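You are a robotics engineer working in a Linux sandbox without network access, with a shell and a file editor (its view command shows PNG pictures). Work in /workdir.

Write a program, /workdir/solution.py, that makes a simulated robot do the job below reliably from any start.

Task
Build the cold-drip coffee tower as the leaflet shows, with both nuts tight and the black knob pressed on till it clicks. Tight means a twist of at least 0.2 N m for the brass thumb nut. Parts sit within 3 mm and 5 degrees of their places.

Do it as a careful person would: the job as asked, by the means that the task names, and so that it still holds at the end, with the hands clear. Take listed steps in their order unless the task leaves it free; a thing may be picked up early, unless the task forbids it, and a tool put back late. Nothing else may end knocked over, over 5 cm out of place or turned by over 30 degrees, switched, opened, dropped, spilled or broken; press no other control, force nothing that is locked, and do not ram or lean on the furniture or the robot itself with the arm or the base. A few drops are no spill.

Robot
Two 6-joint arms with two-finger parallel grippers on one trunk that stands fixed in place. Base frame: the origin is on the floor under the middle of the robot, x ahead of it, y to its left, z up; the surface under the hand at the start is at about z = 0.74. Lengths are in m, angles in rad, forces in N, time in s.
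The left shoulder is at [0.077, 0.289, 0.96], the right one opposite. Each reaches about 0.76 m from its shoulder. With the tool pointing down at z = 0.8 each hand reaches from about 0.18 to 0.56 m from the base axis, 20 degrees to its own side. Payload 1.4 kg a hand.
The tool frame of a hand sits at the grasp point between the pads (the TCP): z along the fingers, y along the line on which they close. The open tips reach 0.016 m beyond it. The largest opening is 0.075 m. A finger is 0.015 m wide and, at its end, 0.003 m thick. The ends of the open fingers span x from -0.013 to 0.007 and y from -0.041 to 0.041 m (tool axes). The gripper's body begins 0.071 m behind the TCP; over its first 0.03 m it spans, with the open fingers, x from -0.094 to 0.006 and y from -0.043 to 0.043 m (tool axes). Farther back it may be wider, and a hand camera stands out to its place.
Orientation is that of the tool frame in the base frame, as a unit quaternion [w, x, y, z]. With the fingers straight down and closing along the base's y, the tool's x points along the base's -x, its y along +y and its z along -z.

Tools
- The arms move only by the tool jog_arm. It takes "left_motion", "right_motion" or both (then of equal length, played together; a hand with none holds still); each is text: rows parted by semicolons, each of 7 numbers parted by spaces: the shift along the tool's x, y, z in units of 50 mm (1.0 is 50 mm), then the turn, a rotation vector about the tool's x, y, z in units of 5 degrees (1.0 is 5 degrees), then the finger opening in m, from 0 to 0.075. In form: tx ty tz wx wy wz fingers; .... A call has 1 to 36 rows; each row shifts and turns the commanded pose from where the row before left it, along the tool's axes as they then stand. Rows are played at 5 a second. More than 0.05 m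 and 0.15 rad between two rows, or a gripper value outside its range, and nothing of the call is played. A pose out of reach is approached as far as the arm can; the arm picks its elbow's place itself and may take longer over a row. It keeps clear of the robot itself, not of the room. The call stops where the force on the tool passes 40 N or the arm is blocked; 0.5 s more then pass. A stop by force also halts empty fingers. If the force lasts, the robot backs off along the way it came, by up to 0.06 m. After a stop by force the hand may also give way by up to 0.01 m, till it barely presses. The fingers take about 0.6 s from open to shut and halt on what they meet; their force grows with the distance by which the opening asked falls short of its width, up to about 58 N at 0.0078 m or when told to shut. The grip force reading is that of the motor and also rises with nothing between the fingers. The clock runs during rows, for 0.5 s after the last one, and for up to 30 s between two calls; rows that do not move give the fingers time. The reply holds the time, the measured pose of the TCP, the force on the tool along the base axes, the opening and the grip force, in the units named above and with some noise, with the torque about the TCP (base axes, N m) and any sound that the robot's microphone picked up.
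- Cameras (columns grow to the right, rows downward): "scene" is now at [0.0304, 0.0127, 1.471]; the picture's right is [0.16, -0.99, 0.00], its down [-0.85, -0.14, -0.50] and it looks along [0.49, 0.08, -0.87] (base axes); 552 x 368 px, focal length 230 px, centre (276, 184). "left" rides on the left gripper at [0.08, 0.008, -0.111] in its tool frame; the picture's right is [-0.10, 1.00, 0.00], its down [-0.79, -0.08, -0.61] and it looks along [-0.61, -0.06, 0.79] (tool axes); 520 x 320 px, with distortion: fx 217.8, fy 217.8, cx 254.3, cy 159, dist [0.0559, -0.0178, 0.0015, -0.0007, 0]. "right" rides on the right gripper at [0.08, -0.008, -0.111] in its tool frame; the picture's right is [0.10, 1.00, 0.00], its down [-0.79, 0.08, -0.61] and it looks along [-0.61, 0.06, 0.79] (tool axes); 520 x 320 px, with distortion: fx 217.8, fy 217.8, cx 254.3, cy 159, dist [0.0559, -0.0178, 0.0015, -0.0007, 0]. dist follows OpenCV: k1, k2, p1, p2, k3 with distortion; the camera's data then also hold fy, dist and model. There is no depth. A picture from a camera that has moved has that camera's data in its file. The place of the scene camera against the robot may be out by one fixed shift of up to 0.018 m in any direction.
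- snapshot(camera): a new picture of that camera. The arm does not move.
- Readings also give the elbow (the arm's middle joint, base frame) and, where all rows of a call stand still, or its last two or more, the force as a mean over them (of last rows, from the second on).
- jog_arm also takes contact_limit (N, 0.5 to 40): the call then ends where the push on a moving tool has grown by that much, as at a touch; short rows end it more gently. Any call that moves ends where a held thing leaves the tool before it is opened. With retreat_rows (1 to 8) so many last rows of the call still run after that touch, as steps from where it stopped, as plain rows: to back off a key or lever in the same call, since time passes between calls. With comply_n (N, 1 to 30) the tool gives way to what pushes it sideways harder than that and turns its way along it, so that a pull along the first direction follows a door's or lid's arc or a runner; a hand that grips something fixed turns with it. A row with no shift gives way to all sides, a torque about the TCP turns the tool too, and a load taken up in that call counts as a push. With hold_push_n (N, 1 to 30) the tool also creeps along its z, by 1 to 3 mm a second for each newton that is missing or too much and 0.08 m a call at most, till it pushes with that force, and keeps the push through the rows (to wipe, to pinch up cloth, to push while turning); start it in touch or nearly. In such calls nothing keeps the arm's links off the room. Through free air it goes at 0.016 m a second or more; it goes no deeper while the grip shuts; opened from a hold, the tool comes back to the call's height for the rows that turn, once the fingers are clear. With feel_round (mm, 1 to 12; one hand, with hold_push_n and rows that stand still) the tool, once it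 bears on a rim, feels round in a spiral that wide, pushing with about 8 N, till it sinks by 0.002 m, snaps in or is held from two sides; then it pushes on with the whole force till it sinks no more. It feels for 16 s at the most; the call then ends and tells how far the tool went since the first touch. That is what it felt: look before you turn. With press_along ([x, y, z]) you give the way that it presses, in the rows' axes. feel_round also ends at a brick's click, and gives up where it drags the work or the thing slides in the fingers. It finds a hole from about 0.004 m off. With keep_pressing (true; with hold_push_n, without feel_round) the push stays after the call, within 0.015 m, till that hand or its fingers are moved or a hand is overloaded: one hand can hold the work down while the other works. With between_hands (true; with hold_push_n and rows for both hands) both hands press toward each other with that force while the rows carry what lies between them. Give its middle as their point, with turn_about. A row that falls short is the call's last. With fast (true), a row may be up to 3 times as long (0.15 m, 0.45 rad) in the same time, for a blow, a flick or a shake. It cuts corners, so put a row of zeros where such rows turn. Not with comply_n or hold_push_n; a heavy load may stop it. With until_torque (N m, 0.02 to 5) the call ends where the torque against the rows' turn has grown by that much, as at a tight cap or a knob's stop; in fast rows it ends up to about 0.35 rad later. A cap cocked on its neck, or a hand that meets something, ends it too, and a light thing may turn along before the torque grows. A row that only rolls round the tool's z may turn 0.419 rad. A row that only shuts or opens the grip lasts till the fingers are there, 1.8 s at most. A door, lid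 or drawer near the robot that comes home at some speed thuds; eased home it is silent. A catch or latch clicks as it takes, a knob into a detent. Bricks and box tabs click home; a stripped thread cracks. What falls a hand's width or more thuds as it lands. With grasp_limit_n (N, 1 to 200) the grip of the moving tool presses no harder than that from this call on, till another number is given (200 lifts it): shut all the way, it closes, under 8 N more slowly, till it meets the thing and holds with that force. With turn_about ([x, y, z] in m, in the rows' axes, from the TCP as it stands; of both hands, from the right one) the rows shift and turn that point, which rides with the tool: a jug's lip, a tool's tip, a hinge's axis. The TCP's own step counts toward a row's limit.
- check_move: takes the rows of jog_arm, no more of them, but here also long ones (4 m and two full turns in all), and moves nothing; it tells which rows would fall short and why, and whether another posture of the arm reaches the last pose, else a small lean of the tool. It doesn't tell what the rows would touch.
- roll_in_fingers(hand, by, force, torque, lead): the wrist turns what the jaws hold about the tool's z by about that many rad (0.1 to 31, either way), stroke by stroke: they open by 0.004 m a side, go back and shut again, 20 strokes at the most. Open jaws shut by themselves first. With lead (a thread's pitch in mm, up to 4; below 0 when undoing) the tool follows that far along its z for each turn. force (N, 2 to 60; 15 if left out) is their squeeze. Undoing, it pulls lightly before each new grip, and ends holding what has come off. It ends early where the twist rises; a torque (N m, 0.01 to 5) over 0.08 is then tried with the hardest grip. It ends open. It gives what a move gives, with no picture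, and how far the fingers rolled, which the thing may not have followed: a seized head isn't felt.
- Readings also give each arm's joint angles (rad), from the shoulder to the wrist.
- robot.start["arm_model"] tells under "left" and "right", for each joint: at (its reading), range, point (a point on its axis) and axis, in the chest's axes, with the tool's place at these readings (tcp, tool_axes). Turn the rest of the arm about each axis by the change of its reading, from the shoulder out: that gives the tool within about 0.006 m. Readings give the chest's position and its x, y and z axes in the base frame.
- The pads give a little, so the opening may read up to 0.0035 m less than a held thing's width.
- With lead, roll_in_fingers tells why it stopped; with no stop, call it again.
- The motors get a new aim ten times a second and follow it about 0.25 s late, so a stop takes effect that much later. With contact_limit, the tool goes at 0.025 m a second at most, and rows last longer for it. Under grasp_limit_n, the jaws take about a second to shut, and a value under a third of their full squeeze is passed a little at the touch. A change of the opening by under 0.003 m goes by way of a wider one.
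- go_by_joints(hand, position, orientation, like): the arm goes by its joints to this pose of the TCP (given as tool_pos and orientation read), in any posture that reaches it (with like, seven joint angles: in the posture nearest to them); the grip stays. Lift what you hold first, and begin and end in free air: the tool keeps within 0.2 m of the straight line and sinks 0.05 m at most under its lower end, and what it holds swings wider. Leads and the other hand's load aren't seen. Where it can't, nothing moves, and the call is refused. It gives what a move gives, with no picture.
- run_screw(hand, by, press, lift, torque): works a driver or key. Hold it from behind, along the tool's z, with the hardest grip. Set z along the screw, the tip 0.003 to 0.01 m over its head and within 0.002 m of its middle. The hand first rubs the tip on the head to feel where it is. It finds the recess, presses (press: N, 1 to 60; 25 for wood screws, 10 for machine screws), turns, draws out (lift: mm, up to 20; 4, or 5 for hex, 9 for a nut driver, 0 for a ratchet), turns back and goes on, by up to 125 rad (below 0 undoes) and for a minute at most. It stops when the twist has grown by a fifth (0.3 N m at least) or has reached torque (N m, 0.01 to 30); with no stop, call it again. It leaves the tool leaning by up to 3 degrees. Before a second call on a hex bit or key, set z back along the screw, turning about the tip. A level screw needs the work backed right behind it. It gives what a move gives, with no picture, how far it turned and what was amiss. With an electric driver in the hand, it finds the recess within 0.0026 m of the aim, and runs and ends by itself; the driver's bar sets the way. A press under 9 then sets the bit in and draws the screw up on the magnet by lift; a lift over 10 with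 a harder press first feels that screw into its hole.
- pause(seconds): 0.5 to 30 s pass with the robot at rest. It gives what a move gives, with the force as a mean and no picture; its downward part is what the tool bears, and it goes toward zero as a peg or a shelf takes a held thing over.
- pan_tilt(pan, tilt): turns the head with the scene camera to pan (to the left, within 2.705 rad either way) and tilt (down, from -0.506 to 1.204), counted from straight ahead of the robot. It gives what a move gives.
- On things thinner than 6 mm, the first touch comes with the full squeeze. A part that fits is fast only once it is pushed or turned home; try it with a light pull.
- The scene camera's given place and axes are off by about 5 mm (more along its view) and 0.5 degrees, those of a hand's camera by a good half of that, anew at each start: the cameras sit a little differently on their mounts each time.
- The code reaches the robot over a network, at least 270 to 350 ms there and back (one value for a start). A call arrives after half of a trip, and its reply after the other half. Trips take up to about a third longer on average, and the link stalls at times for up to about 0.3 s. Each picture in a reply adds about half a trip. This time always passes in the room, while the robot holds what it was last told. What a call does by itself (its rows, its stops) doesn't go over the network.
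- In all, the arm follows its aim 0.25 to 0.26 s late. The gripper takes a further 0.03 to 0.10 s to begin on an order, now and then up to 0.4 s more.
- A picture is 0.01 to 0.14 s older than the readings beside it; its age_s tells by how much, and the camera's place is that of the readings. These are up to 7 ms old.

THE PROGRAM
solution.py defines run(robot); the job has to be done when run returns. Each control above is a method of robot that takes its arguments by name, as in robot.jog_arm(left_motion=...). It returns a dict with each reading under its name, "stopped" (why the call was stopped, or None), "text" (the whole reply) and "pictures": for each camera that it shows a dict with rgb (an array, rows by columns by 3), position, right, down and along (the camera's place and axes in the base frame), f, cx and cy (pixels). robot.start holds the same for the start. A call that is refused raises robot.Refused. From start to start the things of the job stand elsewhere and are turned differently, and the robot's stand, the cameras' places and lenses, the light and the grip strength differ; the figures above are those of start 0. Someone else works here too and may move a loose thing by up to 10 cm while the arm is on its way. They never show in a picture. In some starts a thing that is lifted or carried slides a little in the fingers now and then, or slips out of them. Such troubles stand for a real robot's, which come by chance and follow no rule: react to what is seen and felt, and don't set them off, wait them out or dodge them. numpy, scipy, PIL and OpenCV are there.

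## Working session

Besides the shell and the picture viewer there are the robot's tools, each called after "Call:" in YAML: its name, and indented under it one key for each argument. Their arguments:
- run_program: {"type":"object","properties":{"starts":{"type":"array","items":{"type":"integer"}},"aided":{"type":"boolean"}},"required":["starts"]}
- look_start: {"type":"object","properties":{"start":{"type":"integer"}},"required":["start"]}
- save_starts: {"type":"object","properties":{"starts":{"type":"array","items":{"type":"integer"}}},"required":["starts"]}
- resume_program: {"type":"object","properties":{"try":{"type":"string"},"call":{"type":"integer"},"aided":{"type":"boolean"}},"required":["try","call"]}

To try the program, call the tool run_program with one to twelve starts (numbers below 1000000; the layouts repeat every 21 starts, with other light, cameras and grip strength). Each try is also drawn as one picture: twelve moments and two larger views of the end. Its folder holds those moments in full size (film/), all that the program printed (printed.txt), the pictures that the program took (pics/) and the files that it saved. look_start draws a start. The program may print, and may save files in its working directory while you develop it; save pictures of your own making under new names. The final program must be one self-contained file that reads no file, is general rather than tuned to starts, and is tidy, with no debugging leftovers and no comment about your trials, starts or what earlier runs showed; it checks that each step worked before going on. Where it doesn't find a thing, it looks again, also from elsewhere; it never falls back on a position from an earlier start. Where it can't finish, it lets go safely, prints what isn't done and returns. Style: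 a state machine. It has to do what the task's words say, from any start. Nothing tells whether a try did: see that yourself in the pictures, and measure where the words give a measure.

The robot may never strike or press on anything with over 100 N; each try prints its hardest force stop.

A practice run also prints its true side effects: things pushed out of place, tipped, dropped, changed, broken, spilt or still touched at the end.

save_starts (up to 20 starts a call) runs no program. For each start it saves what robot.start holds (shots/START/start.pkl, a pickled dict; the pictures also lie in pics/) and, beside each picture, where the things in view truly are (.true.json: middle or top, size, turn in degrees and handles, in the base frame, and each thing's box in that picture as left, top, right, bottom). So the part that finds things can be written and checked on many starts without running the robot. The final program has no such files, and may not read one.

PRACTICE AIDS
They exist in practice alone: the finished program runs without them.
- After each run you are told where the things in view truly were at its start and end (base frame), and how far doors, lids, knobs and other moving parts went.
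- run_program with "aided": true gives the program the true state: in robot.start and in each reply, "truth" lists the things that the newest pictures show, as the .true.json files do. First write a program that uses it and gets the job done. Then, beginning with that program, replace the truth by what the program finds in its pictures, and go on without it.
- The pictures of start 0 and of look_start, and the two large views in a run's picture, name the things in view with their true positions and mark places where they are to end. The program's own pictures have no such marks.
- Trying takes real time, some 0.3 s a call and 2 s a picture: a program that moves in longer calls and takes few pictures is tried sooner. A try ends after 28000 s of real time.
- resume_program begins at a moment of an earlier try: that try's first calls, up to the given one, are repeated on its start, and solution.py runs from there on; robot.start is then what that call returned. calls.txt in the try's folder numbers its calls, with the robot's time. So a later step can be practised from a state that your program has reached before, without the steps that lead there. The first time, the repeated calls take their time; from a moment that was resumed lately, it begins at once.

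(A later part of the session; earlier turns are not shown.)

```bash
cd /workdir; cat src/i_plan.py
```

```text
# ---------------------------------------------------------------- what goes where, and how it is held

class Grip:
    """How a kind of part is held, in mm: its width there, and the height of the fingertips or of the pads' middle.

    The fingertips may land on the tower while the part is still short of its seat by drop.
    """

    def __init__(self, width, tips=None, pads=None, pitches=(-10, 45), force=20, lift=25, drop=0, inside=False):
        self.width, self.tips, self.pads, self.force = width * MM, tips, pads, force
        self.pitches = np.arange(pitches[0], pitches[1] + 1, 5) * DEG
        self.lift, self.drop, self.inside = lift * MM, drop * MM, inside
        self.opening = 0.004 if inside else min(self.width + 0.016, OPEN)
        self.release = self.width if inside else self.width + 0.001
        self.shut = self.width + 0.02 if inside else 0

    def tool(self, pitch):
        """The tool's pose in the part's frame."""
        R = aim(0, pitch)
        if self.pads:
            return Pose(MM * (self.pads * UP - R @ [0, 0, 5]), R)
        across = 1.75 + 3.5 * np.sin(pitch)
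        sunk = max((7.5 - across) * np.sin(pitch), (-4 - across) * np.sin(pitch))
        return Pose(MM * ((self.tips + sunk) * UP - R @ [across, 0, 16]), R)


GRIPS = {
    "cork": Grip(59.6, tips=3.5, drop=1.5, pitches=(-20, 60)), "carafe": Grip(58, pads=44, pitches=(0, 60)),
    "funnel": Grip(57.6, tips=5.5, drop=0.5, pitches=(-20, 60)),
    "pillar": Grip(17.6, pads=77, pitches=(20, 80), force=30, lift=55), "shelf": Grip(30, tips=1.5, inside=True),
    "collar": Grip(49.6, tips=7, drop=1), "amber": Grip(52, pads=52, pitches=(0, 70)), "filter": Grip(12, tips=33),
    "dish": Grip(51.6, tips=5, drop=0.5, pitches=(-10, 50)), "nut": Grip(26, tips=3.5, pitches=(15, 50)),
    "flask": Grip(58, pads=63, pitches=(0, 70)), "needle": Grip(11.2, pads=61, pitches=(25, 80), lift=40),
    "lid": Grip(58, tips=4.5, drop=1), "knob": Grip(23.3, pads=20, pitches=(15, 60), force=40),
}
ANY_PITCH = np.arange(-45, 101, 5) * DEG
YAWS = np.arange(-180, 180, 6) * DEG
HOVER = 0.016
FAIR = 4


class Job:
    """One part's place in the base's frame, in mm.

    The part first meets the tower when it is entry above that place, and has some play in the part that hosts it.
    A job with a spot only sets a part aside there.
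    """

    def __init__(self, name, kind, x=0, z=0, entry=0, host=None, play=0, spot=None):
        self.name, self.kind, self.host, self.spot = name, kind, host, spot
        self.place, self.entry, self.play, self.grip = np.array([x, 0, z]) * MM, entry * MM, play * MM, GRIPS[kind]
        self.body, self.done, self.doubtful = None, False, False
        self.fast = bool(spot) or kind not in ("nut", "knob")


def leaflet_jobs():
    def on_rods(name, kind, z):
        return [Job(f"{name} {n}", kind, x, z, ROD_TOP - z) for n, x in ((1, -ROD_X), (2, ROD_X))]

    return [Job("cork mat", "cork", 0, 18, 5), Job("carafe", "carafe", 0, 28, play=5),
            Job("funnel lid", "funnel", 0, 79.5, 6, "carafe", 1), *on_rods("lower pillar", "pillar", 18),
            Job("lower shelf", "shelf", 0, 108, 126), Job("lower collar", "collar", 0, 110, 8, "lower shelf"),
            Job("amber cylinder", "amber", 0, 110, 16, "lower collar", 1),
            Job("filter disc", "filter", 0, 130, 45.5, "amber cylinder", 1),
            Job("drip dish", "dish", 0, 170, 5.5, "amber cylinder", 1), *on_rods("upper pillar", "pillar", 118),
            Job("upper shelf", "shelf", 0, 208, 26), *on_rods("nut", "nut", 218),
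            Job("upper collar", "collar", 0, 210, 8, "upper shelf"),
            Job("water flask", "flask", 0, 210, 16, "upper collar", 1),
            Job("needle", "needle", 0, 230, 82.5, "water flask"), Job("wooden lid", "lid", 0, 282, 28, "needle"),
            Job("knob", "knob", 0, 296, 14, "needle")]


def height_of(body, pose=Pose()):
    return max(top_of(piece, pose) for piece in body.pieces if piece.solid)


def radius_of(body):
    return max(piece.radius if isinstance(piece, Turned) else piece.bound for piece in body.pieces)


def lowest_tip(tool):
    return tool.outward(np.array(FINGER_SECTIONS[0]) * MM)[:, 2].min()


def clearing_height(body, pose, tool):
    """How far the tool rises from its hold until the fingertips are well above the part."""
    return height_of(body, pose) - lowest_tip(tool) + 0.012


def stance(pose):
    """A part's frame without any turn about its own axis; upright unless the part lies on its side."""
    return Pose(pose.p, rot(unit(np.cross(UP, pose.R[:, 2])) * pose.tilt * lying(pose)))


class Take:
    """A hand and its hold on a part, with the cost of taking the part so at each heading of the tool."""

    def __init__(self, body, hand, pitch, hold, yaws, costs):
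        self.body, self.hand, self.pitch, self.hold, self.yaws, self.costs = body, hand, pitch, hold, yaws, costs


class Plan:
    """A job with the take that serves it, and the tool's headings where it takes the part and where it leaves it."""

    def __init__(self, job, take, take_yaw, leave_yaw, sweep, take_cost, cost):
        self.job, self.body, self.hand, self.pitch, self.hold = job, take.body, take.hand, take.pitch, take.hold
        self.take_yaw, self.leave_yaw, self.sweep, self.take_cost, self.cost = take_yaw, leave_yaw, sweep, take_cost, cost

    def tool(self, frame, yaw):
        return frame @ Pose(R=turn(2, yaw)) @ self.hold


def least_gap(room, tools, hand, shifts, gap, landing=False):
    """Lessens each gap that is still open to the least one at these shifts of the tool."""
    gap = gap.copy()
    for shift in shifts:
        live = gap > 0
        if live.any():
            gap[live] = np.minimum(gap[live], room.gap(tools.shifted(shift)[live], hand, landing))
    return gap


def way_out_gap(room, tools, hand, gap):
    """The same for the best of some straight ways up and back from each pose."""
    back, best = np.cross(tools.R[..., 1], -UP), 0 * gap - 1
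    for rise in (np.pi / 2, 0.9, 0.1):
        along = np.cos(rise) * back + np.sin(rise) * UP
        wanted = np.where(best < np.minimum(gap, 0.012), gap, -1)
        first = least_gap(room, tools, hand, [0.035 * along, 0.07 * along], wanted)
        out = room.gap(tools.shifted(0.07 * along), hand) >= 0.02 if (first > 0).any() else False
        rest = least_gap(room, tools, hand, [0.1 * along, 0.13 * along], np.where(out, -1, first))
        best = np.maximum(best, np.where(out, first, rest))
    return best


def column_costs(room, tools, stages):
    """For each tool pose, the cost of going straight up and then away; stages are (hand's shape, heights, landing)."""
    gap, play = np.full(len(tools.p), WIDE), np.ones(len(tools.p))
    for _, heights, _ in stages:
        for height in (min(heights), max(heights)):
            play = np.minimum(play, joint_room(room.world.readings_for(room.hand, tools.shifted(height * UP))))
    gap[play <= JOINT_MARGIN] = -1
    for hand, heights, landing in stages:
        gap = least_gap(room, tools, hand, np.outer(heights, UP), gap, landing)
    gap = way_out_gap(room, tools.shifted(heights[-1] * UP), hand, gap)
    q = room.world.readings_for(room.hand, tools)
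    cost = (0.009 / (np.maximum(gap, 0) + 0.002)) ** 2 + 0.025 / np.maximum(play, 0.01)
    cost += 0.1 * (q[:, 4] - np.pi / 2) ** 2 + 0.05 * q[:, 5] ** 2 + 0.15 * q[:, 5] ** 4
    return np.where(gap > 0, cost, np.inf)


def steps_up(height):
    return np.linspace(0, height, int(height / 0.02) + 2)


def holds(frame, grip, pitch):
    """Holds with the headings that they allow: any on an upright part, else along it with the tips off the table."""
    if not lying(frame):
        return [(grip.tool(pitch), YAWS)]
    found = []
    for yaw in np.arctan2(frame.R[1, 2], frame.R[0, 2]) + np.array([0, np.pi]):
        turned = frame @ Pose(R=turn(2, yaw))
        tool = turned @ grip.tool(pitch)
        if tool.R[2, 2] < -0.3:
            tool = tool.shifted(max(TABLE_Z + 0.002 - lowest_tip(tool), 0) * UP)
            found.append((turned.inverse() @ tool, np.array([yaw])))
    return found


def takes(world, body, pitches):
    """The ways in which either hand can take the body."""
    grip, frame, found = GRIPS[body.kind], stance(world.pose(body)), []
    for hand in SIDE:
        room, empty = Room(world, hand, [body], alone=True), Hand(world, hand, grip.opening)
        for pitch in pitches:
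            for hold, yaws in holds(frame, grip, pitch):
                tools = frame @ Pose(R=turn(2, yaws)) @ hold
                clear, full = clearing_height(body, frame, tools[0]), Hand(world, hand, grip.width, body, hold.inverse())
                costs = column_costs(room, tools, [(empty, steps_up(clear), True), (full, [grip.lift], False),
                                                   (empty, [clear], False)])
                if np.isfinite(costs).any():
                    found.append(Take(body, hand, pitch, hold, yaws, costs))
    return found


def leave_costs(world, take, job, seat, yaws):
    tools = Pose(seat.p + job.grip.drop * UP, turn(2, yaws)) @ take.hold
    top = max(job.entry + HOVER, clearing_height(take.body, Pose(), take.hold))
    return column_costs(Room(world, take.hand, [take.body], alone=True), tools,
                        [(Hand(world, take.hand, job.grip.release), steps_up(top), True)])


def free_sweep(world, take, point, yaws):
    """How far the tool can swing both ways about the vertical through the point, from each heading."""
    tools = Pose(point, turn(2, yaws)) @ take.hold
    q = world.readings_for(take.hand, tools)
    free = (joint_room(q) > 0.15) & (abs(q[:, 4] - np.pi / 2) < 1.15)
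    free &= Room(world, take.hand, alone=True).gap(tools, Hand(world, take.hand, 0.044), landing=True) > 0.006
    apart = abs(wrap(yaws[:, None] - yaws[~free]))
    return np.maximum(apart.min(1) - (yaws[1] - yaws[0]), 0)


def plans(world, job, seat, options):
    """Those of the takes that can also set their part on the seat."""
    found = []
    for take in options:
        if take.body.round:
            best = np.full(len(YAWS), take.costs.argmin())
            starts, costs, ends = take.yaws[best], take.costs[best], wrap(YAWS + seat.yaw)
        else:
            starts, costs = np.tile(take.yaws, 2), np.tile(take.costs, 2)
            ends = starts + wrap(seat.yaw - world.pose(take.body).yaw, np.pi) + np.repeat([0, np.pi], len(take.yaws))
        leave, sweep = leave_costs(world, take, job, seat, ends), 0 * ends
        if job.kind == "nut" and not job.spot:
            sweep = free_sweep(world, take, seat.p + job.entry * UP, ends)
            leave = np.where(sweep > 0.5, leave + 8 / np.maximum(sweep, 0.5), np.inf)
        total = costs + 0.4 * leave + 0.8 * (take.pitch - 0.2) ** 2
        i = total.argmin()
        if np.isfinite(total[i]):
            found.append(Plan(job, take, starts[i], ends[i], sweep[i], costs[i], total[i]))
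    return found


def free_spots(world, body):
    """A few places on the table with much room around them, near the body and within easy reach."""
    X = grid_points(0.004)[::5, ::5].reshape(-1, 3)
    room = world.table.inside(X)
    for _, piece, pose in world.pieces([other for other in world.present() if other is not body]):
        room = np.minimum(room, np.min([piece.distance(pose.inward(X + height * UP)) for height in (0, 0.04)], 0))
    room -= radius_of(body)
    reach = np.min([norm((X - shoulder(hand))[:, :2]) for hand in SIDE], 0)
    merit = np.minimum(room, 0.05) - 0.05 * norm(X - world.pose(body).p) - 0.3 * np.maximum(abs(reach - 0.35) - 0.06, 0)
    merit[(room < 0.015) | (X[:, 0] < 0.27) | (norm(X - world.pose(body).p) < 0.04)] = -1
    spots = []
    while len(spots) < 5 and merit.max() > -1:
        spots.append(X[merit.argmax()])
        merit[norm(X - spots[-1]) < 0.08] = -1
    return [standing(x, y, 0 if body.round else world.pose(body).yaw) for x, y, _ in spots]


def aside_plans(world, body, options):
    """For some free spots, the best plan that sets the body upright there; the needle stands in its socket."""
    if body.kind == "needle":
        spots, entry = [world.pose(rack) @ IN_SOCKET for rack in world.of_kind("rack")], 25
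    else:
        spots, entry = free_spots(world, body), 0
    options = sorted(options, key=lambda take: take.costs.min())[:8]
    found = [plans(world, Job(f"{body.kind} aside", body.kind, entry=entry, spot=spot), spot, options) for spot in spots]
    return [min(some, key=lambda plan: plan.cost) for some in found if some]


def blockers(world, body):
    """The fewest loose neighbours that have to go before the body can be taken with ease."""
    def easy():
        return any(take.costs.min() < FAIR for take in takes(world, body, ANY_PITCH))

    def apart(other):
        return norm(world.pose(other).p - world.pose(body).p)

    near = [other for other in world.present() if other.parent is None and other.kind in GRIPS and 0 < apart(other) < 0.17]
    for other in near:
        other.known = False
    needed = []
    if easy():
        for other in sorted(near, key=apart, reverse=True):
            other.known = True
            if not easy():
                other.known = False
                needed.append(other)
    for other in near:
        other.known = True
    return needed[::-1]


def best_plan(world, job, seat, parts, failed):
    """The cheapest plan for the job; where the part is hard to take, one that first sets it or a neighbour aside."""
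    def direct(body):
        return plans(world, job, seat, takes(world, body, job.grip.pitches))

    def cost(plan):
        alike = [other for other in failed if (other.body, other.hand) == (plan.body, plan.hand)]
        return plan.cost + sum(3 / (1 + ((plan.pitch - other.pitch) / 0.2) ** 2) for other in alike)

    def hard():
        return not any(plan.take_cost < FAIR for plan in found)

    found = [plan for body in parts for plan in direct(body)]
    for body in parts if hard() else ():
        for plan in aside_plans(world, body, takes(world, body, ANY_PITCH)):
            saved = world.save()
            body.parent, body.pose = None, plan.job.spot
            plan.cost += 2 + min((onward.cost for onward in direct(body)), default=np.inf)
            world.restore(saved)
            found += [plan] * bool(np.isfinite(plan.cost))
    for other in blockers(world, parts[0]) if hard() else ():
        clearing = [plan for plan in aside_plans(world, other, takes(world, other, ANY_PITCH))
                    if plan.take_cost < FAIR and norm(plan.job.spot.p - world.pose(parts[0]).p) > 0.13]
        if clearing:
            return min(clearing, key=cost)
    return min(found, key=cost, default=None)


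def lookout(world, hand, tool):
    """A free pose well above this one, from which the hand's camera sees what is about."""
    back = np.cross(tool.R[:, 1], -UP)
    poses = tool.shifted(np.array([length * (np.cos(rise) * back + np.sin(rise) * UP)
                                   for length in (0.09, 0.07, 0.12, 0.05, 0.03, 0) for rise in (1.57, 1.1, 0.6)]))
    return poses[np.minimum(Room(world, hand).gap(poses, Hand(world, hand, OPEN)), 0.015).argmax()]


def watching_pose(world, hand, points, worker_ways):
    """A pose from which this hand's camera sees the points from the side, clear of the other hand's work."""
    worker = OTHER[hand]
    target, lens = points.mean(0), world.mount(hand)
    distance, pitch, yaw = (a.ravel() for a in np.meshgrid((0.25, 0.3, 0.36, 0.44), np.arange(10, 71, 15) * DEG, YAWS[::2]))
    sight = aim(yaw, pitch + 30 * DEG)[..., 2]
    tools = Pose(target - distance[:, None] * sight - aim(yaw, pitch) @ lens.p, aim(yaw, pitch))
    own = unit((target - (worker_ways[0] @ world.mount(worker)).p)[:2])
    merit = (0.1 + (sight[:, 0] * own[1] - sight[:, 1] * own[0]) ** 2) / distance ** 1.5
    now, ahead = world.posture(), []
    for tool in worker_ways:
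        world.set_posture({worker: (world.readings_for(worker, tool), world.arms[worker].opening)})
        ahead.append(world.robot_pieces(worker))
    world.set_posture(now)
    room = Room(world, hand, extra=sum(ahead, []))
    merit *= np.minimum(tools.p[:, 2], (tools @ lens).p[:, 2]) > TABLE_Z + 0.115
    merit[merit > 0] *= room.gap(tools[merit > 0], Hand(world, hand, OPEN)) > 0.022
    covers = ahead[0] + world.pieces([body for body in world.present() if body.parent != worker])
    best = [i for i in np.argsort(-merit)[:25] if merit[i] > 0]
    for i in best:
        eye = (tools[i] @ lens).p
        merit[i] *= 0.05 + 1 - hidden(points + 0.035 * unit(eye - points), eye, covers).mean()
    return tools[max(best, key=lambda i: merit[i])] if best else None
```

```bash
cd /workdir; cat src/k_build.py
```

```text
# ---------------------------------------------------------------- the state machine

def tool_at(x, y, z, yaw, pitch):
    return Pose((x, y, z), aim(yaw * DEG, pitch * DEG))


PARKED = {"left": tool_at(0.28, 0.3, 1.09, -5, 20), "right": tool_at(0.3, -0.42, 1.07, 5, 20)}
SURVEY = [{"left": tool_at(0.36, 0.31, 1.1, -15, 25), "right": tool_at(0.36, -0.26, 1.1, 25, 25)},
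          {"left": tool_at(0.24, 0.26, 1.0, -10, 0), "right": tool_at(0.24, -0.1, 1.0, 15, 0)},
          {"left": tool_at(0.32, 0.27, 1.02, -50, 15), "right": tool_at(0.32, -0.12, 1.02, 50, 15)}]
PATIENCE = 8
THREAD_LEAD, NUT_SPAN, NUT_TWIST = 1.25 * MM, 0.042, 0.42


class Builder:
    """Each state is a method that returns the next state."""

    def __init__(self, robot):
        self.robot, self.world = robot, World(robot.start)
        self.arms = {hand: Arm(robot, self.world, hand) for hand in SIDE}
        self.eyes, self.jobs, self.plan = Eyes(robot, self.world), leaflet_jobs(), None
        self.failed, self.setbacks, self.surveys, self.pecks, self.strokes = [], 0, 0, 0, 0
        world = self.world
        for kind in PROBES:
            for _ in range(max(1, sum(job.kind == kind for job in self.jobs))):
                world.add(kind)
        self.base, rack = world.of_kind("base")[0], world.of_kind("rack")[0]
        for pillar, (x, y) in zip(world.of_kind("pillar"), PEGS):
            world.put(pillar, rack, Pose(np.array([x, y, RACK_TOP]) * MM), spread(4e-4, 1e-4, 4e-3, 1e-3))
        world.put(world.of_kind("needle")[0], rack, IN_SOCKET, spread(4e-4, 1e-4, 8e-3, 1e-3))

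    def step(self, state):
        try:
            return state()
        except (Trouble, self.robot.Refused) as trouble:
            print(f"Setback in state {state.__name__}: {trouble}")
            note("SETBACK", state.__name__, trouble)
            self.setbacks += 1
            self.failed += [self.plan] if self.plan else []
            return self.recover if self.setbacks < 2 * PATIENCE else self.report

    # -- who and where

    @property
    def job(self):
        return self.plan.job

    @property
    def body(self):
        return self.plan.body

    @property
    def arm(self):
        return self.arms[self.plan.hand]

    @property
    def helper(self):
        return self.arms[OTHER[self.plan.hand]]

    @property
    def point(self):
        return self.world.pose(self.body).p

    def host(self, job):
        return next((other.body for other in self.jobs if other.name == job.host), None)

    def seat(self, job=None):
        """Where a job's part belongs: as near to its place on the base as the part that hosts it allows."""
        job = job or self.job
        if job.spot:
            return job.spot
        seat, host = self.world.pose(self.base) @ Pose(job.place), self.host(job)
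        if host:
            astray = (self.world.pose(host).p - seat.p) * [1, 1, 0]
            seat = seat.shifted(unit(astray) * max(norm(astray) - job.play, 0))
        return seat

    def offset(self):
        """The part's place against its seat."""
        return self.point - self.seat().p

    def seated(self):
        tipped = np.sin(self.body.pose.tilt) * max(radius_of(self.body), height_of(self.body) / 2)
        return self.job.fast and norm(self.offset()[:2]) < 0.0026 and self.offset()[2] < 0.0025 and tipped < 0.003

    def taking(self, height=0.0):
        """The tool's pose at this height above its hold on the part."""
        return self.plan.tool(stance(self.world.pose(self.body)), self.plan.take_yaw).shifted(height * UP)

    def clearing(self):
        return clearing_height(self.body, self.world.pose(self.body), self.taking())

    def carrying(self, height):
        """The tool's pose that holds the part upright at this height above its seat."""
        seat, held = self.seat(), self.body.pose
        R = turn(2, self.plan.leave_yaw) @ self.plan.hold.R
        R = rot(np.cross(R @ held.R[:, 2], seat.R[:, 2])) @ R
        if not self.body.round:
            R = turn(2, wrap(seat.yaw - Pose(R=R @ held.R).yaw, np.pi)) @ R
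        return Pose(seat.p + height * seat.R[:, 2] - R @ held.p, R)

    # -- small moves

    def park(self, arm):
        if way(arm.tool, PARKED[arm.hand]) > 0.03:
            arm.travel(PARKED[arm.hand])

    def look(self):
        self.eyes.look(self.arm.hand, self.helper.hand)

    def touched(self):
        """Allows for the tower and the held part having been shifted by a touch."""
        if not self.job.spot:
            self.world.loosen(self.base, spread(0.0012, 0, 0, 0.008))
        if self.host(self.job):
            self.world.loosen(self.host(self.job), spread(0.0006, 0, 0, 0))
        if self.arm.held:
            self.world.loosen(self.body, SLIDE)

    def watch(self, *ways):
        """Sends the other hand's camera to where it sees the seat, clear of the work there."""
        job, plan, seat = self.job, self.plan, self.seat()
        mouth = seat.p + UP * (job.entry + np.linspace(-0.02, 0.03, 11))[:, None]
        ways = [plan.tool(Pose(seat.p + height * UP), plan.leave_yaw) for height in (job.entry, 0)] + [*ways]
        if plan.sweep:
            ways += list(plan.tool(Pose(seat.p), plan.leave_yaw + plan.sweep * np.linspace(-1, 1, 6)))
        pose = watching_pose(self.world, self.helper.hand, mouth, ways)
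        if pose is not None and self.helper.can_travel(pose):
            if self.helper.opening < OPEN:
                self.helper.fingers(OPEN)
            self.helper.travel(pose)

    def close_in(self):
        """Comes down on the part from just above it and grips it."""
        arm, grip, body = self.arm, self.job.grip, self.body
        arm.glide(self.taking(self.clearing() - 0.005), self.taking(0.0015), pace=0.005)
        for _ in range(5):
            miss = self.taking().p - arm.tool.p
            note("grasp miss", miss / MM)
            if norm(miss[:2]) < 0.0015 and abs(miss[2]) < 0.001:
                break
            arm.drive([arm.q + arm.trim(arm.tool.p, miss)])
        arm.fingers(grip.shut, grip.force)
        note("width", arm.width / MM, arm.reading("grasp_force"))
        if abs(arm.width - grip.width) > 0.005:
            raise Trouble(f"the fingers did not close on the {body.kind}")
        held = arm.tool.inverse() @ self.world.pose(body)
        held.p[1] = 0
        self.world.put(body, arm.hand, held, IN_HAND)
        arm.friction.forget(0.005)

    def spare(self, width):
        """The room behind the fingers, at this width, for opening them."""
        room = Room(self.world, self.arm.hand, [self.body])
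        return room.cloud_gap(stack([self.arm.tool]), self.arm.shape(width).back, room.obstacles)[0]

    def hand_over(self, height):
        """From now on the part belongs to the tower or the table, at this height above its seat."""
        body, job = self.body, self.job
        parent = None if job.spot else self.base
        pose = self.world.pose(parent).inverse() @ self.world.pose(body)
        place = [*pose.p[:2], (job.spot.p if job.spot else job.place)[2] + height]
        sigma = spread(0.002, 2e-4, 1e-3, 0.01) if job.spot else spread(0.0015, 0.002, 0.04, 0.01)
        self.world.put(body, parent, Pose(place, turn(2, pose.yaw)), sigma)
        self.arm.friction.forget(0.005)
        job.body = body

    # -- states: finding and choosing

    def survey(self):
        """Seeks the parts whose place is unknown, from several places, and from others each time."""
        eyes, world, views, seen = self.eyes, self.world, [], {}
        sought, first = [body for body in world.bodies if not body.known], not self.base.known
        for arm in self.arms.values():
            arm.anchor()
        for poses in SURVEY:
            for hand, arm in self.arms.items():
                pose = poses[hand].shifted(world.rng.uniform(-0.06, 0.06, 3) * [1, 1, 0] * bool(self.surveys))
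                if arm.can_travel(pose):
                    arm.travel(pose)
            new = [eyes.picture(camera) for camera in ([*SIDE] if views else ["scene", *SIDE])]
            if not views:
                eyes.seek(new[:1], first)
            eyes.study(new)
            views += new
            for body in sought:
                seen[body] = seen.get(body, []) + eyes.seen.get(body, [])
        for body in sought:
            body.known = body.known and first and fit_of(seen[body]) >= 0.5
        eyes.seek(views, first)
        self.surveys += 1
        return self.choose

    def choose(self):
        """Plans the next step of the leaflet."""
        self.plan = None
        job = next((job for job in self.jobs if not job.done), None)
        if job is None or self.setbacks >= PATIENCE:
            return self.withdraw
        parts = [body for body in self.world.present() if body.kind == job.kind and not body.built]
        if not parts or not self.base.known:
            self.setbacks += 1
            return self.survey
        self.plan = best_plan(self.world, job, self.seat(job), parts, self.failed)
        if self.plan is None:
            self.setbacks += 2
            return self.survey
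        note("PLAN", self.job.name, self.plan.hand, round(self.plan.pitch / DEG), self.plan.take_cost, self.plan.cost, round(self.plan.take_yaw / DEG), round(self.plan.leave_yaw / DEG))
        self.park(self.helper)
        return self.approach

    # -- states: taking a part to its seat

    def approach(self):
        """Looks at the part from well above, then from just over it."""
        arm, eyes, body = self.arm, self.eyes, self.body
        arm.travel(lookout(self.world, arm.hand, self.taking(self.clearing() + 0.004)))
        arm.anchor()
        arm.fingers(self.job.grip.opening)
        eyes.moved = []
        eyes.look(arm.hand, "scene")
        if not eyes.moved and not eyes.amiss(body):
            arm.travel(self.taking(self.clearing() + 0.004))
            eyes.look(arm.hand)
        note("approach", eyes.fit(body))
        if eyes.moved:
            return self.choose
        if eyes.amiss(body) and (body.parent is None or eyes.fit(body) < 0.25):
            body.known, body.decoys = False, body.decoys[-1:] + [self.point]
            raise Trouble(f"the {body.kind} is not where it was")
        return self.grasp

    def grasp(self):
        """Takes the part and lifts it, a little away from the wall if it stands by it."""
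        table = self.world.table
        self.close_in()
        away = max(radius_of(self.body) + 0.005 - table.wall_gap(self.point), 0) * self.body.round
        self.arm.glide(self.arm.tool.shifted(self.job.grip.lift * UP - min(away, 0.005) * table.pose.R[:, 1]))
        return self.carry

    def carry(self):
        arm, job = self.arm, self.job
        hover = self.carrying(job.entry + HOVER)
        rest = arm.travel(hover, short_of=0.012)
        self.watch(*rest[::len(rest.p) // 3 + 1])
        self.look()
        note("carry", self.eyes.fit(self.body), self.offset() / MM, self.body.pose.p / MM, self.world.pose(self.body).tilt / DEG)
        if way(arm.tool, self.carrying(job.entry + HOVER)) > 0.008:
            arm.travel(self.carrying(job.entry + HOVER))
            self.world.loosen(self.body, SLIDE)
        self.pecks = 0
        return self.align

    def align(self):
        """Sets the wrist so that a dip of the shoulder alone takes the part through the mouth of its seat."""
        arm, job = self.arm, self.job
        arm.glide(self.carrying(job.entry + 0.005), pace=0.004)
        self.look()
        if norm(self.offset()[:2]) > 0.003 or self.world.pose(self.body).tilt > 2 * DEG:
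            arm.glide(self.carrying(job.entry + 0.005), pace=0.004)
        aside = turn(2, 2.4 * self.pecks)[:, 0] * 0.0008 * max(self.pecks - 1, 0) ** 0.6
        for _ in range(8):
            swing = None if self.body.round else wrap(self.seat().yaw - self.world.pose(self.body).yaw, np.pi)
            steps = arm.trim(self.point, job.entry * UP - self.offset() + aside, swing)
            dip = jacobian(arm.hand, arm.q, self.point)[2, 1]
            height = -steps[1] * dip
            note("align", self.eyes.fit(self.body), self.offset() / MM, self.world.pose(self.body).tilt / DEG, steps / MM,
                 self.world.doubt(self.body, self.base, self.point) / MM)
            steps[1] = 0 if 0.002 < height < 0.008 else (0.004 - height) / dip
            steps[abs(steps) < [0, 0, 0, 0.0018, 0.0022, 0.005]] = 0
            if not steps.any():
                break
            arm.drive([arm.q + steps])
        return self.enter

    def enter(self):
        """Dips the part into the mouth of its seat; where it lands on the rim instead, it is aimed anew."""
        arm, job = self.arm, self.job
        dip = jacobian(arm.hand, arm.q, self.point)[2, 1]
        step = (job.entry - 0.004 - self.offset()[2]) / dip * np.eye(6)[1]
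        arm.press(arm.q + np.outer(np.arange(1, 6) / 5, step), self.point, [0, 0, 0], rest=1)
        note("enter", self.offset() / MM - [0, 0, job.entry / MM], arm.reading("wrist_force"))
        depth = max(job.entry - 0.008, 0)
        for force in (1.5, 3.0):
            if self.offset()[2] < depth + job.grip.drop + 0.0015 and (depth or force > 2):
                break
            arm.press(arm.line(self.carrying(depth), pace=0.003), self.point, -force * UP)
            note("press", self.offset() / MM - [0, 0, job.entry / MM], arm.reading("wrist_force"))
        self.touched()
        if self.offset()[2] > max(job.entry - 0.0025, job.grip.drop + 0.0015):
            return self.peck
        if not job.fast:
            return self.thread if job.kind == "nut" else self.click
        return self.lower if depth else self.centre

    def peck(self):
        self.pecks += 1
        if self.pecks > 8:
            raise Trouble(f"the {self.job.name} does not go in")
        self.arm.glide(self.arm.tool.shifted(max(self.job.entry + 0.004 - self.offset()[2], 0.005) * UP))
        return self.align

    def lower(self):
        """Lets the part down to its seat, easing it on where it catches."""
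        arm = self.arm
        arm.press(arm.line(self.carrying(0.006), self.carrying(0.003), pace=0.007), self.point, [0, 0, 0])
        note("lower", self.offset() / MM, arm.reading("wrist_force"))
        for force in (2.0, 4.0, 6.0):
            arm.press(arm.line(self.carrying(max(self.offset()[2] - 0.01, 0)), pace=0.003), self.point, -force * UP)
            note("lower2", self.offset() / MM, arm.reading("wrist_force"))
            if self.offset()[2] < 0.002:
                return self.centre
            self.touched()
            self.look()
        return self.peck

    def centre(self):
        """Brings a part that has play in its seat to the middle of it."""
        if self.job.play:
            self.look()
            for _ in range(4):
                miss = -self.offset() * [1, 1, 0]
                note("centre", self.offset() / MM)
                if norm(miss) < 0.0009:
                    break
                self.arm.drive([self.arm.q + self.arm.trim(self.point, miss + max(0.0005 - self.offset()[2], 0) * UP)])
        return self.release

    def release(self):
        arm, grip = self.arm, self.job.grip
        spare = self.spare(grip.width)
        arm.fingers(0.012 if grip.inside else min(grip.width + np.clip(spare - MM, 0.8 * MM, 0.012), OPEN))
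        note("release", spare / MM, arm.opening / MM, arm.width / MM)
        if arm.held:
            self.hand_over(0)
        arm.glide(arm.tool.shifted(clearing_height(self.body, self.world.pose(self.body), arm.tool) * UP), pace=0.004)
        if spare < 0.012:
            arm.fingers(0.02)
        self.touched()
        return self.check

    def check(self):
        """Looks whether the part sits at its place."""
        body, job, eyes = self.body, self.job, self.eyes
        self.look()
        if job.spot:
            return self.choose
        if eyes.amiss(body):
            eyes.refit(body)
        note("CHECK", job.name, eyes.fit(body), (body.pose.p - job.place) / MM, body.pose.tilt / DEG, self.offset() / MM, eyes.fit(*self.world.family(self.base)))
        if eyes.amiss(body) and eyes.fit(body) < 0.25:
            body.known, job.body = False, None
            raise Trouble(f"the {job.name} is not at its place")
        job.doubtful = not self.seated()
        if not job.fast or job.doubtful and self.setbacks < 3:
            raise Trouble(f"the {job.name} does not sit right")
        middle = body.pose.outward(height_of(body) * UP[None])[0] if job.play else body.pose.p
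        self.world.put(body, self.base, Pose([*middle[:2], job.place[2]], turn(2, body.pose.yaw)), spread(5e-4, 3e-4, 2e-3, 4e-3))
        job.done = body.built = True
        self.setbacks = 0
        return self.choose

    # -- states: the nuts and the knob

    def arc(self, end, height, pace=0.135):
        """Joint readings that swing the hand about the nut's rod, to this angle from the middle of its sweep."""
        plan = self.plan
        start = wrap((self.arm.tool @ plan.hold.inverse()).yaw - plan.leave_yaw)
        shares = np.linspace(0, 1, int(abs(end - start) / pace) + 4)[1:]
        shares = 0.75 * shares + 0.125 * (1 - np.cos(np.pi * shares))
        frame = Pose(self.seat().p + max(height, 0.001) * UP)
        return self.arm.readings(plan.tool(frame, plan.leave_yaw + start + (end - start) * shares))

    def twist(self):
        """The torque that the nut puts against being done up."""
        return self.arm.reading("torque")[2] + np.cross(self.arm.tool.p - self.point, self.arm.reading("wrist_force"))[2]

    def thread(self):
        """Lets the nut down to the thread, turns it back to find the start, and gives it its first turn."""
        arm = self.arm
        arm.press(arm.line(self.carrying(self.offset()[2] - 0.002), pace=0.003), self.point, -2 * UP)
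        self.look()
        height = self.offset()[2]
        for end in (self.plan.sweep, -self.plan.sweep):
            arm.press(self.arc(end, height), self.point, -2 * UP, rest=1)
        note("thread", height / MM, self.offset() / MM, self.plan.sweep / DEG)
        arm.fingers(NUT_SPAN)
        self.hand_over(height)
        self.world.put(self.body, self.base, Pose(self.job.place + height * UP), spread(3e-4, 0.002, 0.01, 1e-3))
        self.strokes = 0
        return self.wind

    def wind(self):
        """One stroke with a light grip: back with the fingers open, then on with the nut."""
        arm, body, sweep = self.arm, self.body, self.plan.sweep
        arm.drive(self.arc(sweep, self.offset()[2]))
        if self.strokes % 3 == 0 or self.offset()[2] < 0.002:
            self.touched()
            self.world.loosen(body, spread(2e-4, 6e-4, 0.004, 0))
            self.look()
            note("LOOK", self.strokes, self.eyes.fit(body), self.offset() / MM, self.world.pose(self.base).p / MM, self.world.pose(self.base).yaw / DEG)
        height = self.offset()[2]
        self.strokes += 1
        if self.strokes * sweep > 50:
            raise Trouble("the nut does not go down")
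        arm.fingers(0, 8)
        if not arm.gripping:
            raise Trouble("the fingers missed the nut")
        if height < 0.0015:
            free = arm.press(self.arc(-sweep, height, pace=0.065), self.point, -3 * UP, rest=1, until_torque=0.1)
        else:
            free = arm.press(self.arc(-sweep, height), self.point, -1.5 * UP * (height > 0.007), rest=1)
        note("stroke", self.strokes, free, height / MM, self.twist() * 100, wrap((arm.tool @ self.plan.hold.inverse()).yaw - self.plan.leave_yaw) / DEG, arm.width / MM)
        body.pose = body.pose.shifted(-min(THREAD_LEAD * sweep / np.pi, max(height, 0)) * UP)
        arm.fingers(NUT_SPAN)
        return self.wind if free else self.tighten

    def tighten(self):
        """Holds the tower down by the nut, and turns it on with a firm grip and a set torque until it stalls."""
        arm = self.arm
        arm.anchor()
        arm.drive(self.arc(0.5 * self.plan.sweep, 0.001))
        self.touched()
        self.look()
        arm.fingers(0, 50)
        if not arm.gripping:
            raise Trouble("the fingers missed the nut")
        start = (arm.tool @ self.plan.hold.inverse()).yaw
        for _ in range(40):
            turned = wrap(start - (arm.tool @ self.plan.hold.inverse()).yaw)
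            ahead = self.arc(0.5 * self.plan.sweep - turned - 0.02, 0.001)[-1]
            load = arm.load(self.point, -10 * UP, -(NUT_TWIST + 0.05) * UP)
            arm.play([arm.friction.aim(arm.q, np.sign(ahead - arm.q) * (abs(ahead - arm.q) > 0.004)) + load] * 2)
            note("TW", turned / DEG, self.twist() * 100, arm.reading("torque") * 100, arm.reading("wrist_force"), ((arm.tool @ self.plan.hold.inverse()).p - self.seat().p) / MM)
            if self.twist() > NUT_TWIST or turned > self.plan.sweep:
                break
        self.job.fast = self.twist() > NUT_TWIST
        arm.play([arm.friction.aim(arm.q)] * 2)
        arm.fingers(NUT_SPAN)
        self.touched()
        self.look()
        note("TIGHT", self.job.fast, self.offset() / MM, self.world.pose(self.base).p / MM, self.world.pose(self.base).yaw / DEG)
        return self.release if self.job.fast else self.wind

    def click(self):
        """Presses the knob on, harder and harder, until it clicks."""
        arm = self.arm
        path, arm.heard = arm.line(self.carrying(0.002), pace=0.003), ""
        for force in (3, 6, 10, 14, 19, 24, 29, 34):
            arm.play([arm.friction.aim(path[-1]) + arm.load(self.point, -force * UP)] * 3)
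            note("CLICK", force, self.offset() / MM, arm.reading("wrist_force"))
            self.job.fast = "click" in arm.heard
            if self.job.fast:
                break
        arm.play([arm.friction.aim(arm.q)] * 2)
        self.touched()
        return self.release if self.job.fast else self.peck

    # -- states: after a setback, and at the end

    def recover(self):
        """Finds out what the hands still hold, and goes on from there."""
        for arm in self.arms.values():
            arm.anchor()
        if self.plan is None:
            return self.choose
        arm, body, job = self.arm, self.body, self.job
        engaged = norm(self.offset()[:2]) < 0.008 and self.offset()[2] < job.entry + 0.004
        if arm.held and arm.gripping:
            self.world.loosen(body, 3 * SLIDE)
            if engaged:
                arm.glide(arm.tool.shifted((job.entry + 0.01 - self.offset()[2]) * UP))
            return self.put_down if self.failed.count(self.plan) > 2 or self.setbacks >= PATIENCE else self.carry
        if arm.held and engaged:
            self.hand_over(0)
        elif arm.held:
            self.world.put(body, None, self.world.pose(body), IN_HAND)
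            body.known = False
        elif arm.gripping:
            arm.fingers(0.012 if job.grip.inside else min(arm.width + 0.008, OPEN))
        return self.revisit if job.body and self.setbacks < PATIENCE else self.choose

    def revisit(self):
        """Comes back to a part that is on the tower but not yet as it should be."""
        arm, job = self.arm, self.job
        self.plan.take_yaw = self.plan.leave_yaw
        arm.travel(self.taking(self.clearing() + 0.004))
        self.watch()
        self.touched()
        self.world.loosen(self.body, spread(0.002, 0.003, 0.05, 0))
        self.look()
        if job.spot or self.seated() or self.eyes.amiss(self.body):
            return self.check
        if job.kind == "nut":
            arm.fingers(NUT_SPAN)
            arm.glide(self.taking())
            return self.wind
        arm.fingers(job.grip.opening if job.grip.inside or self.spare(job.grip.opening) > 0 else job.grip.release)
        self.close_in()
        job.body, self.pecks = None, 0
        return self.peck

    def put_down(self):
        """Sets the held part on a free spot, so that it can be taken another way."""
        plan, yaw = self.plan, (self.arm.tool @ self.plan.hold.inverse()).yaw
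        options = aside_plans(self.world, self.body, [Take(self.body, plan.hand, plan.pitch, plan.hold, np.array([yaw]), np.zeros(1))])
        if not options:
            raise Trouble(f"there is no room to put the {self.body.kind} down")
        self.plan = min(options, key=lambda option: option.cost)
        self.park(self.helper)
        return self.carry

    def withdraw(self):
        """Takes both hands clear and has a last look at the tower."""
        for arm in self.arms.values():
            self.park(arm)
        self.eyes.look("scene", *SIDE)
        return self.report

    def report(self):
        undone = [job.name for job in self.jobs if not job.done or job.doubtful]
        if undone:
            print("Not done: " + ", ".join(undone))
        elif self.eyes.amiss(*self.world.family(self.base)):
            print("All parts were seated, but the last pictures do not show the tower as it should be.")
        else:
            print("The tower is built, both nuts are tight and the knob has clicked.")


def run(robot):
    builder = Builder(robot)
    state = builder.survey
    while state:
        state = builder.step(state)
```

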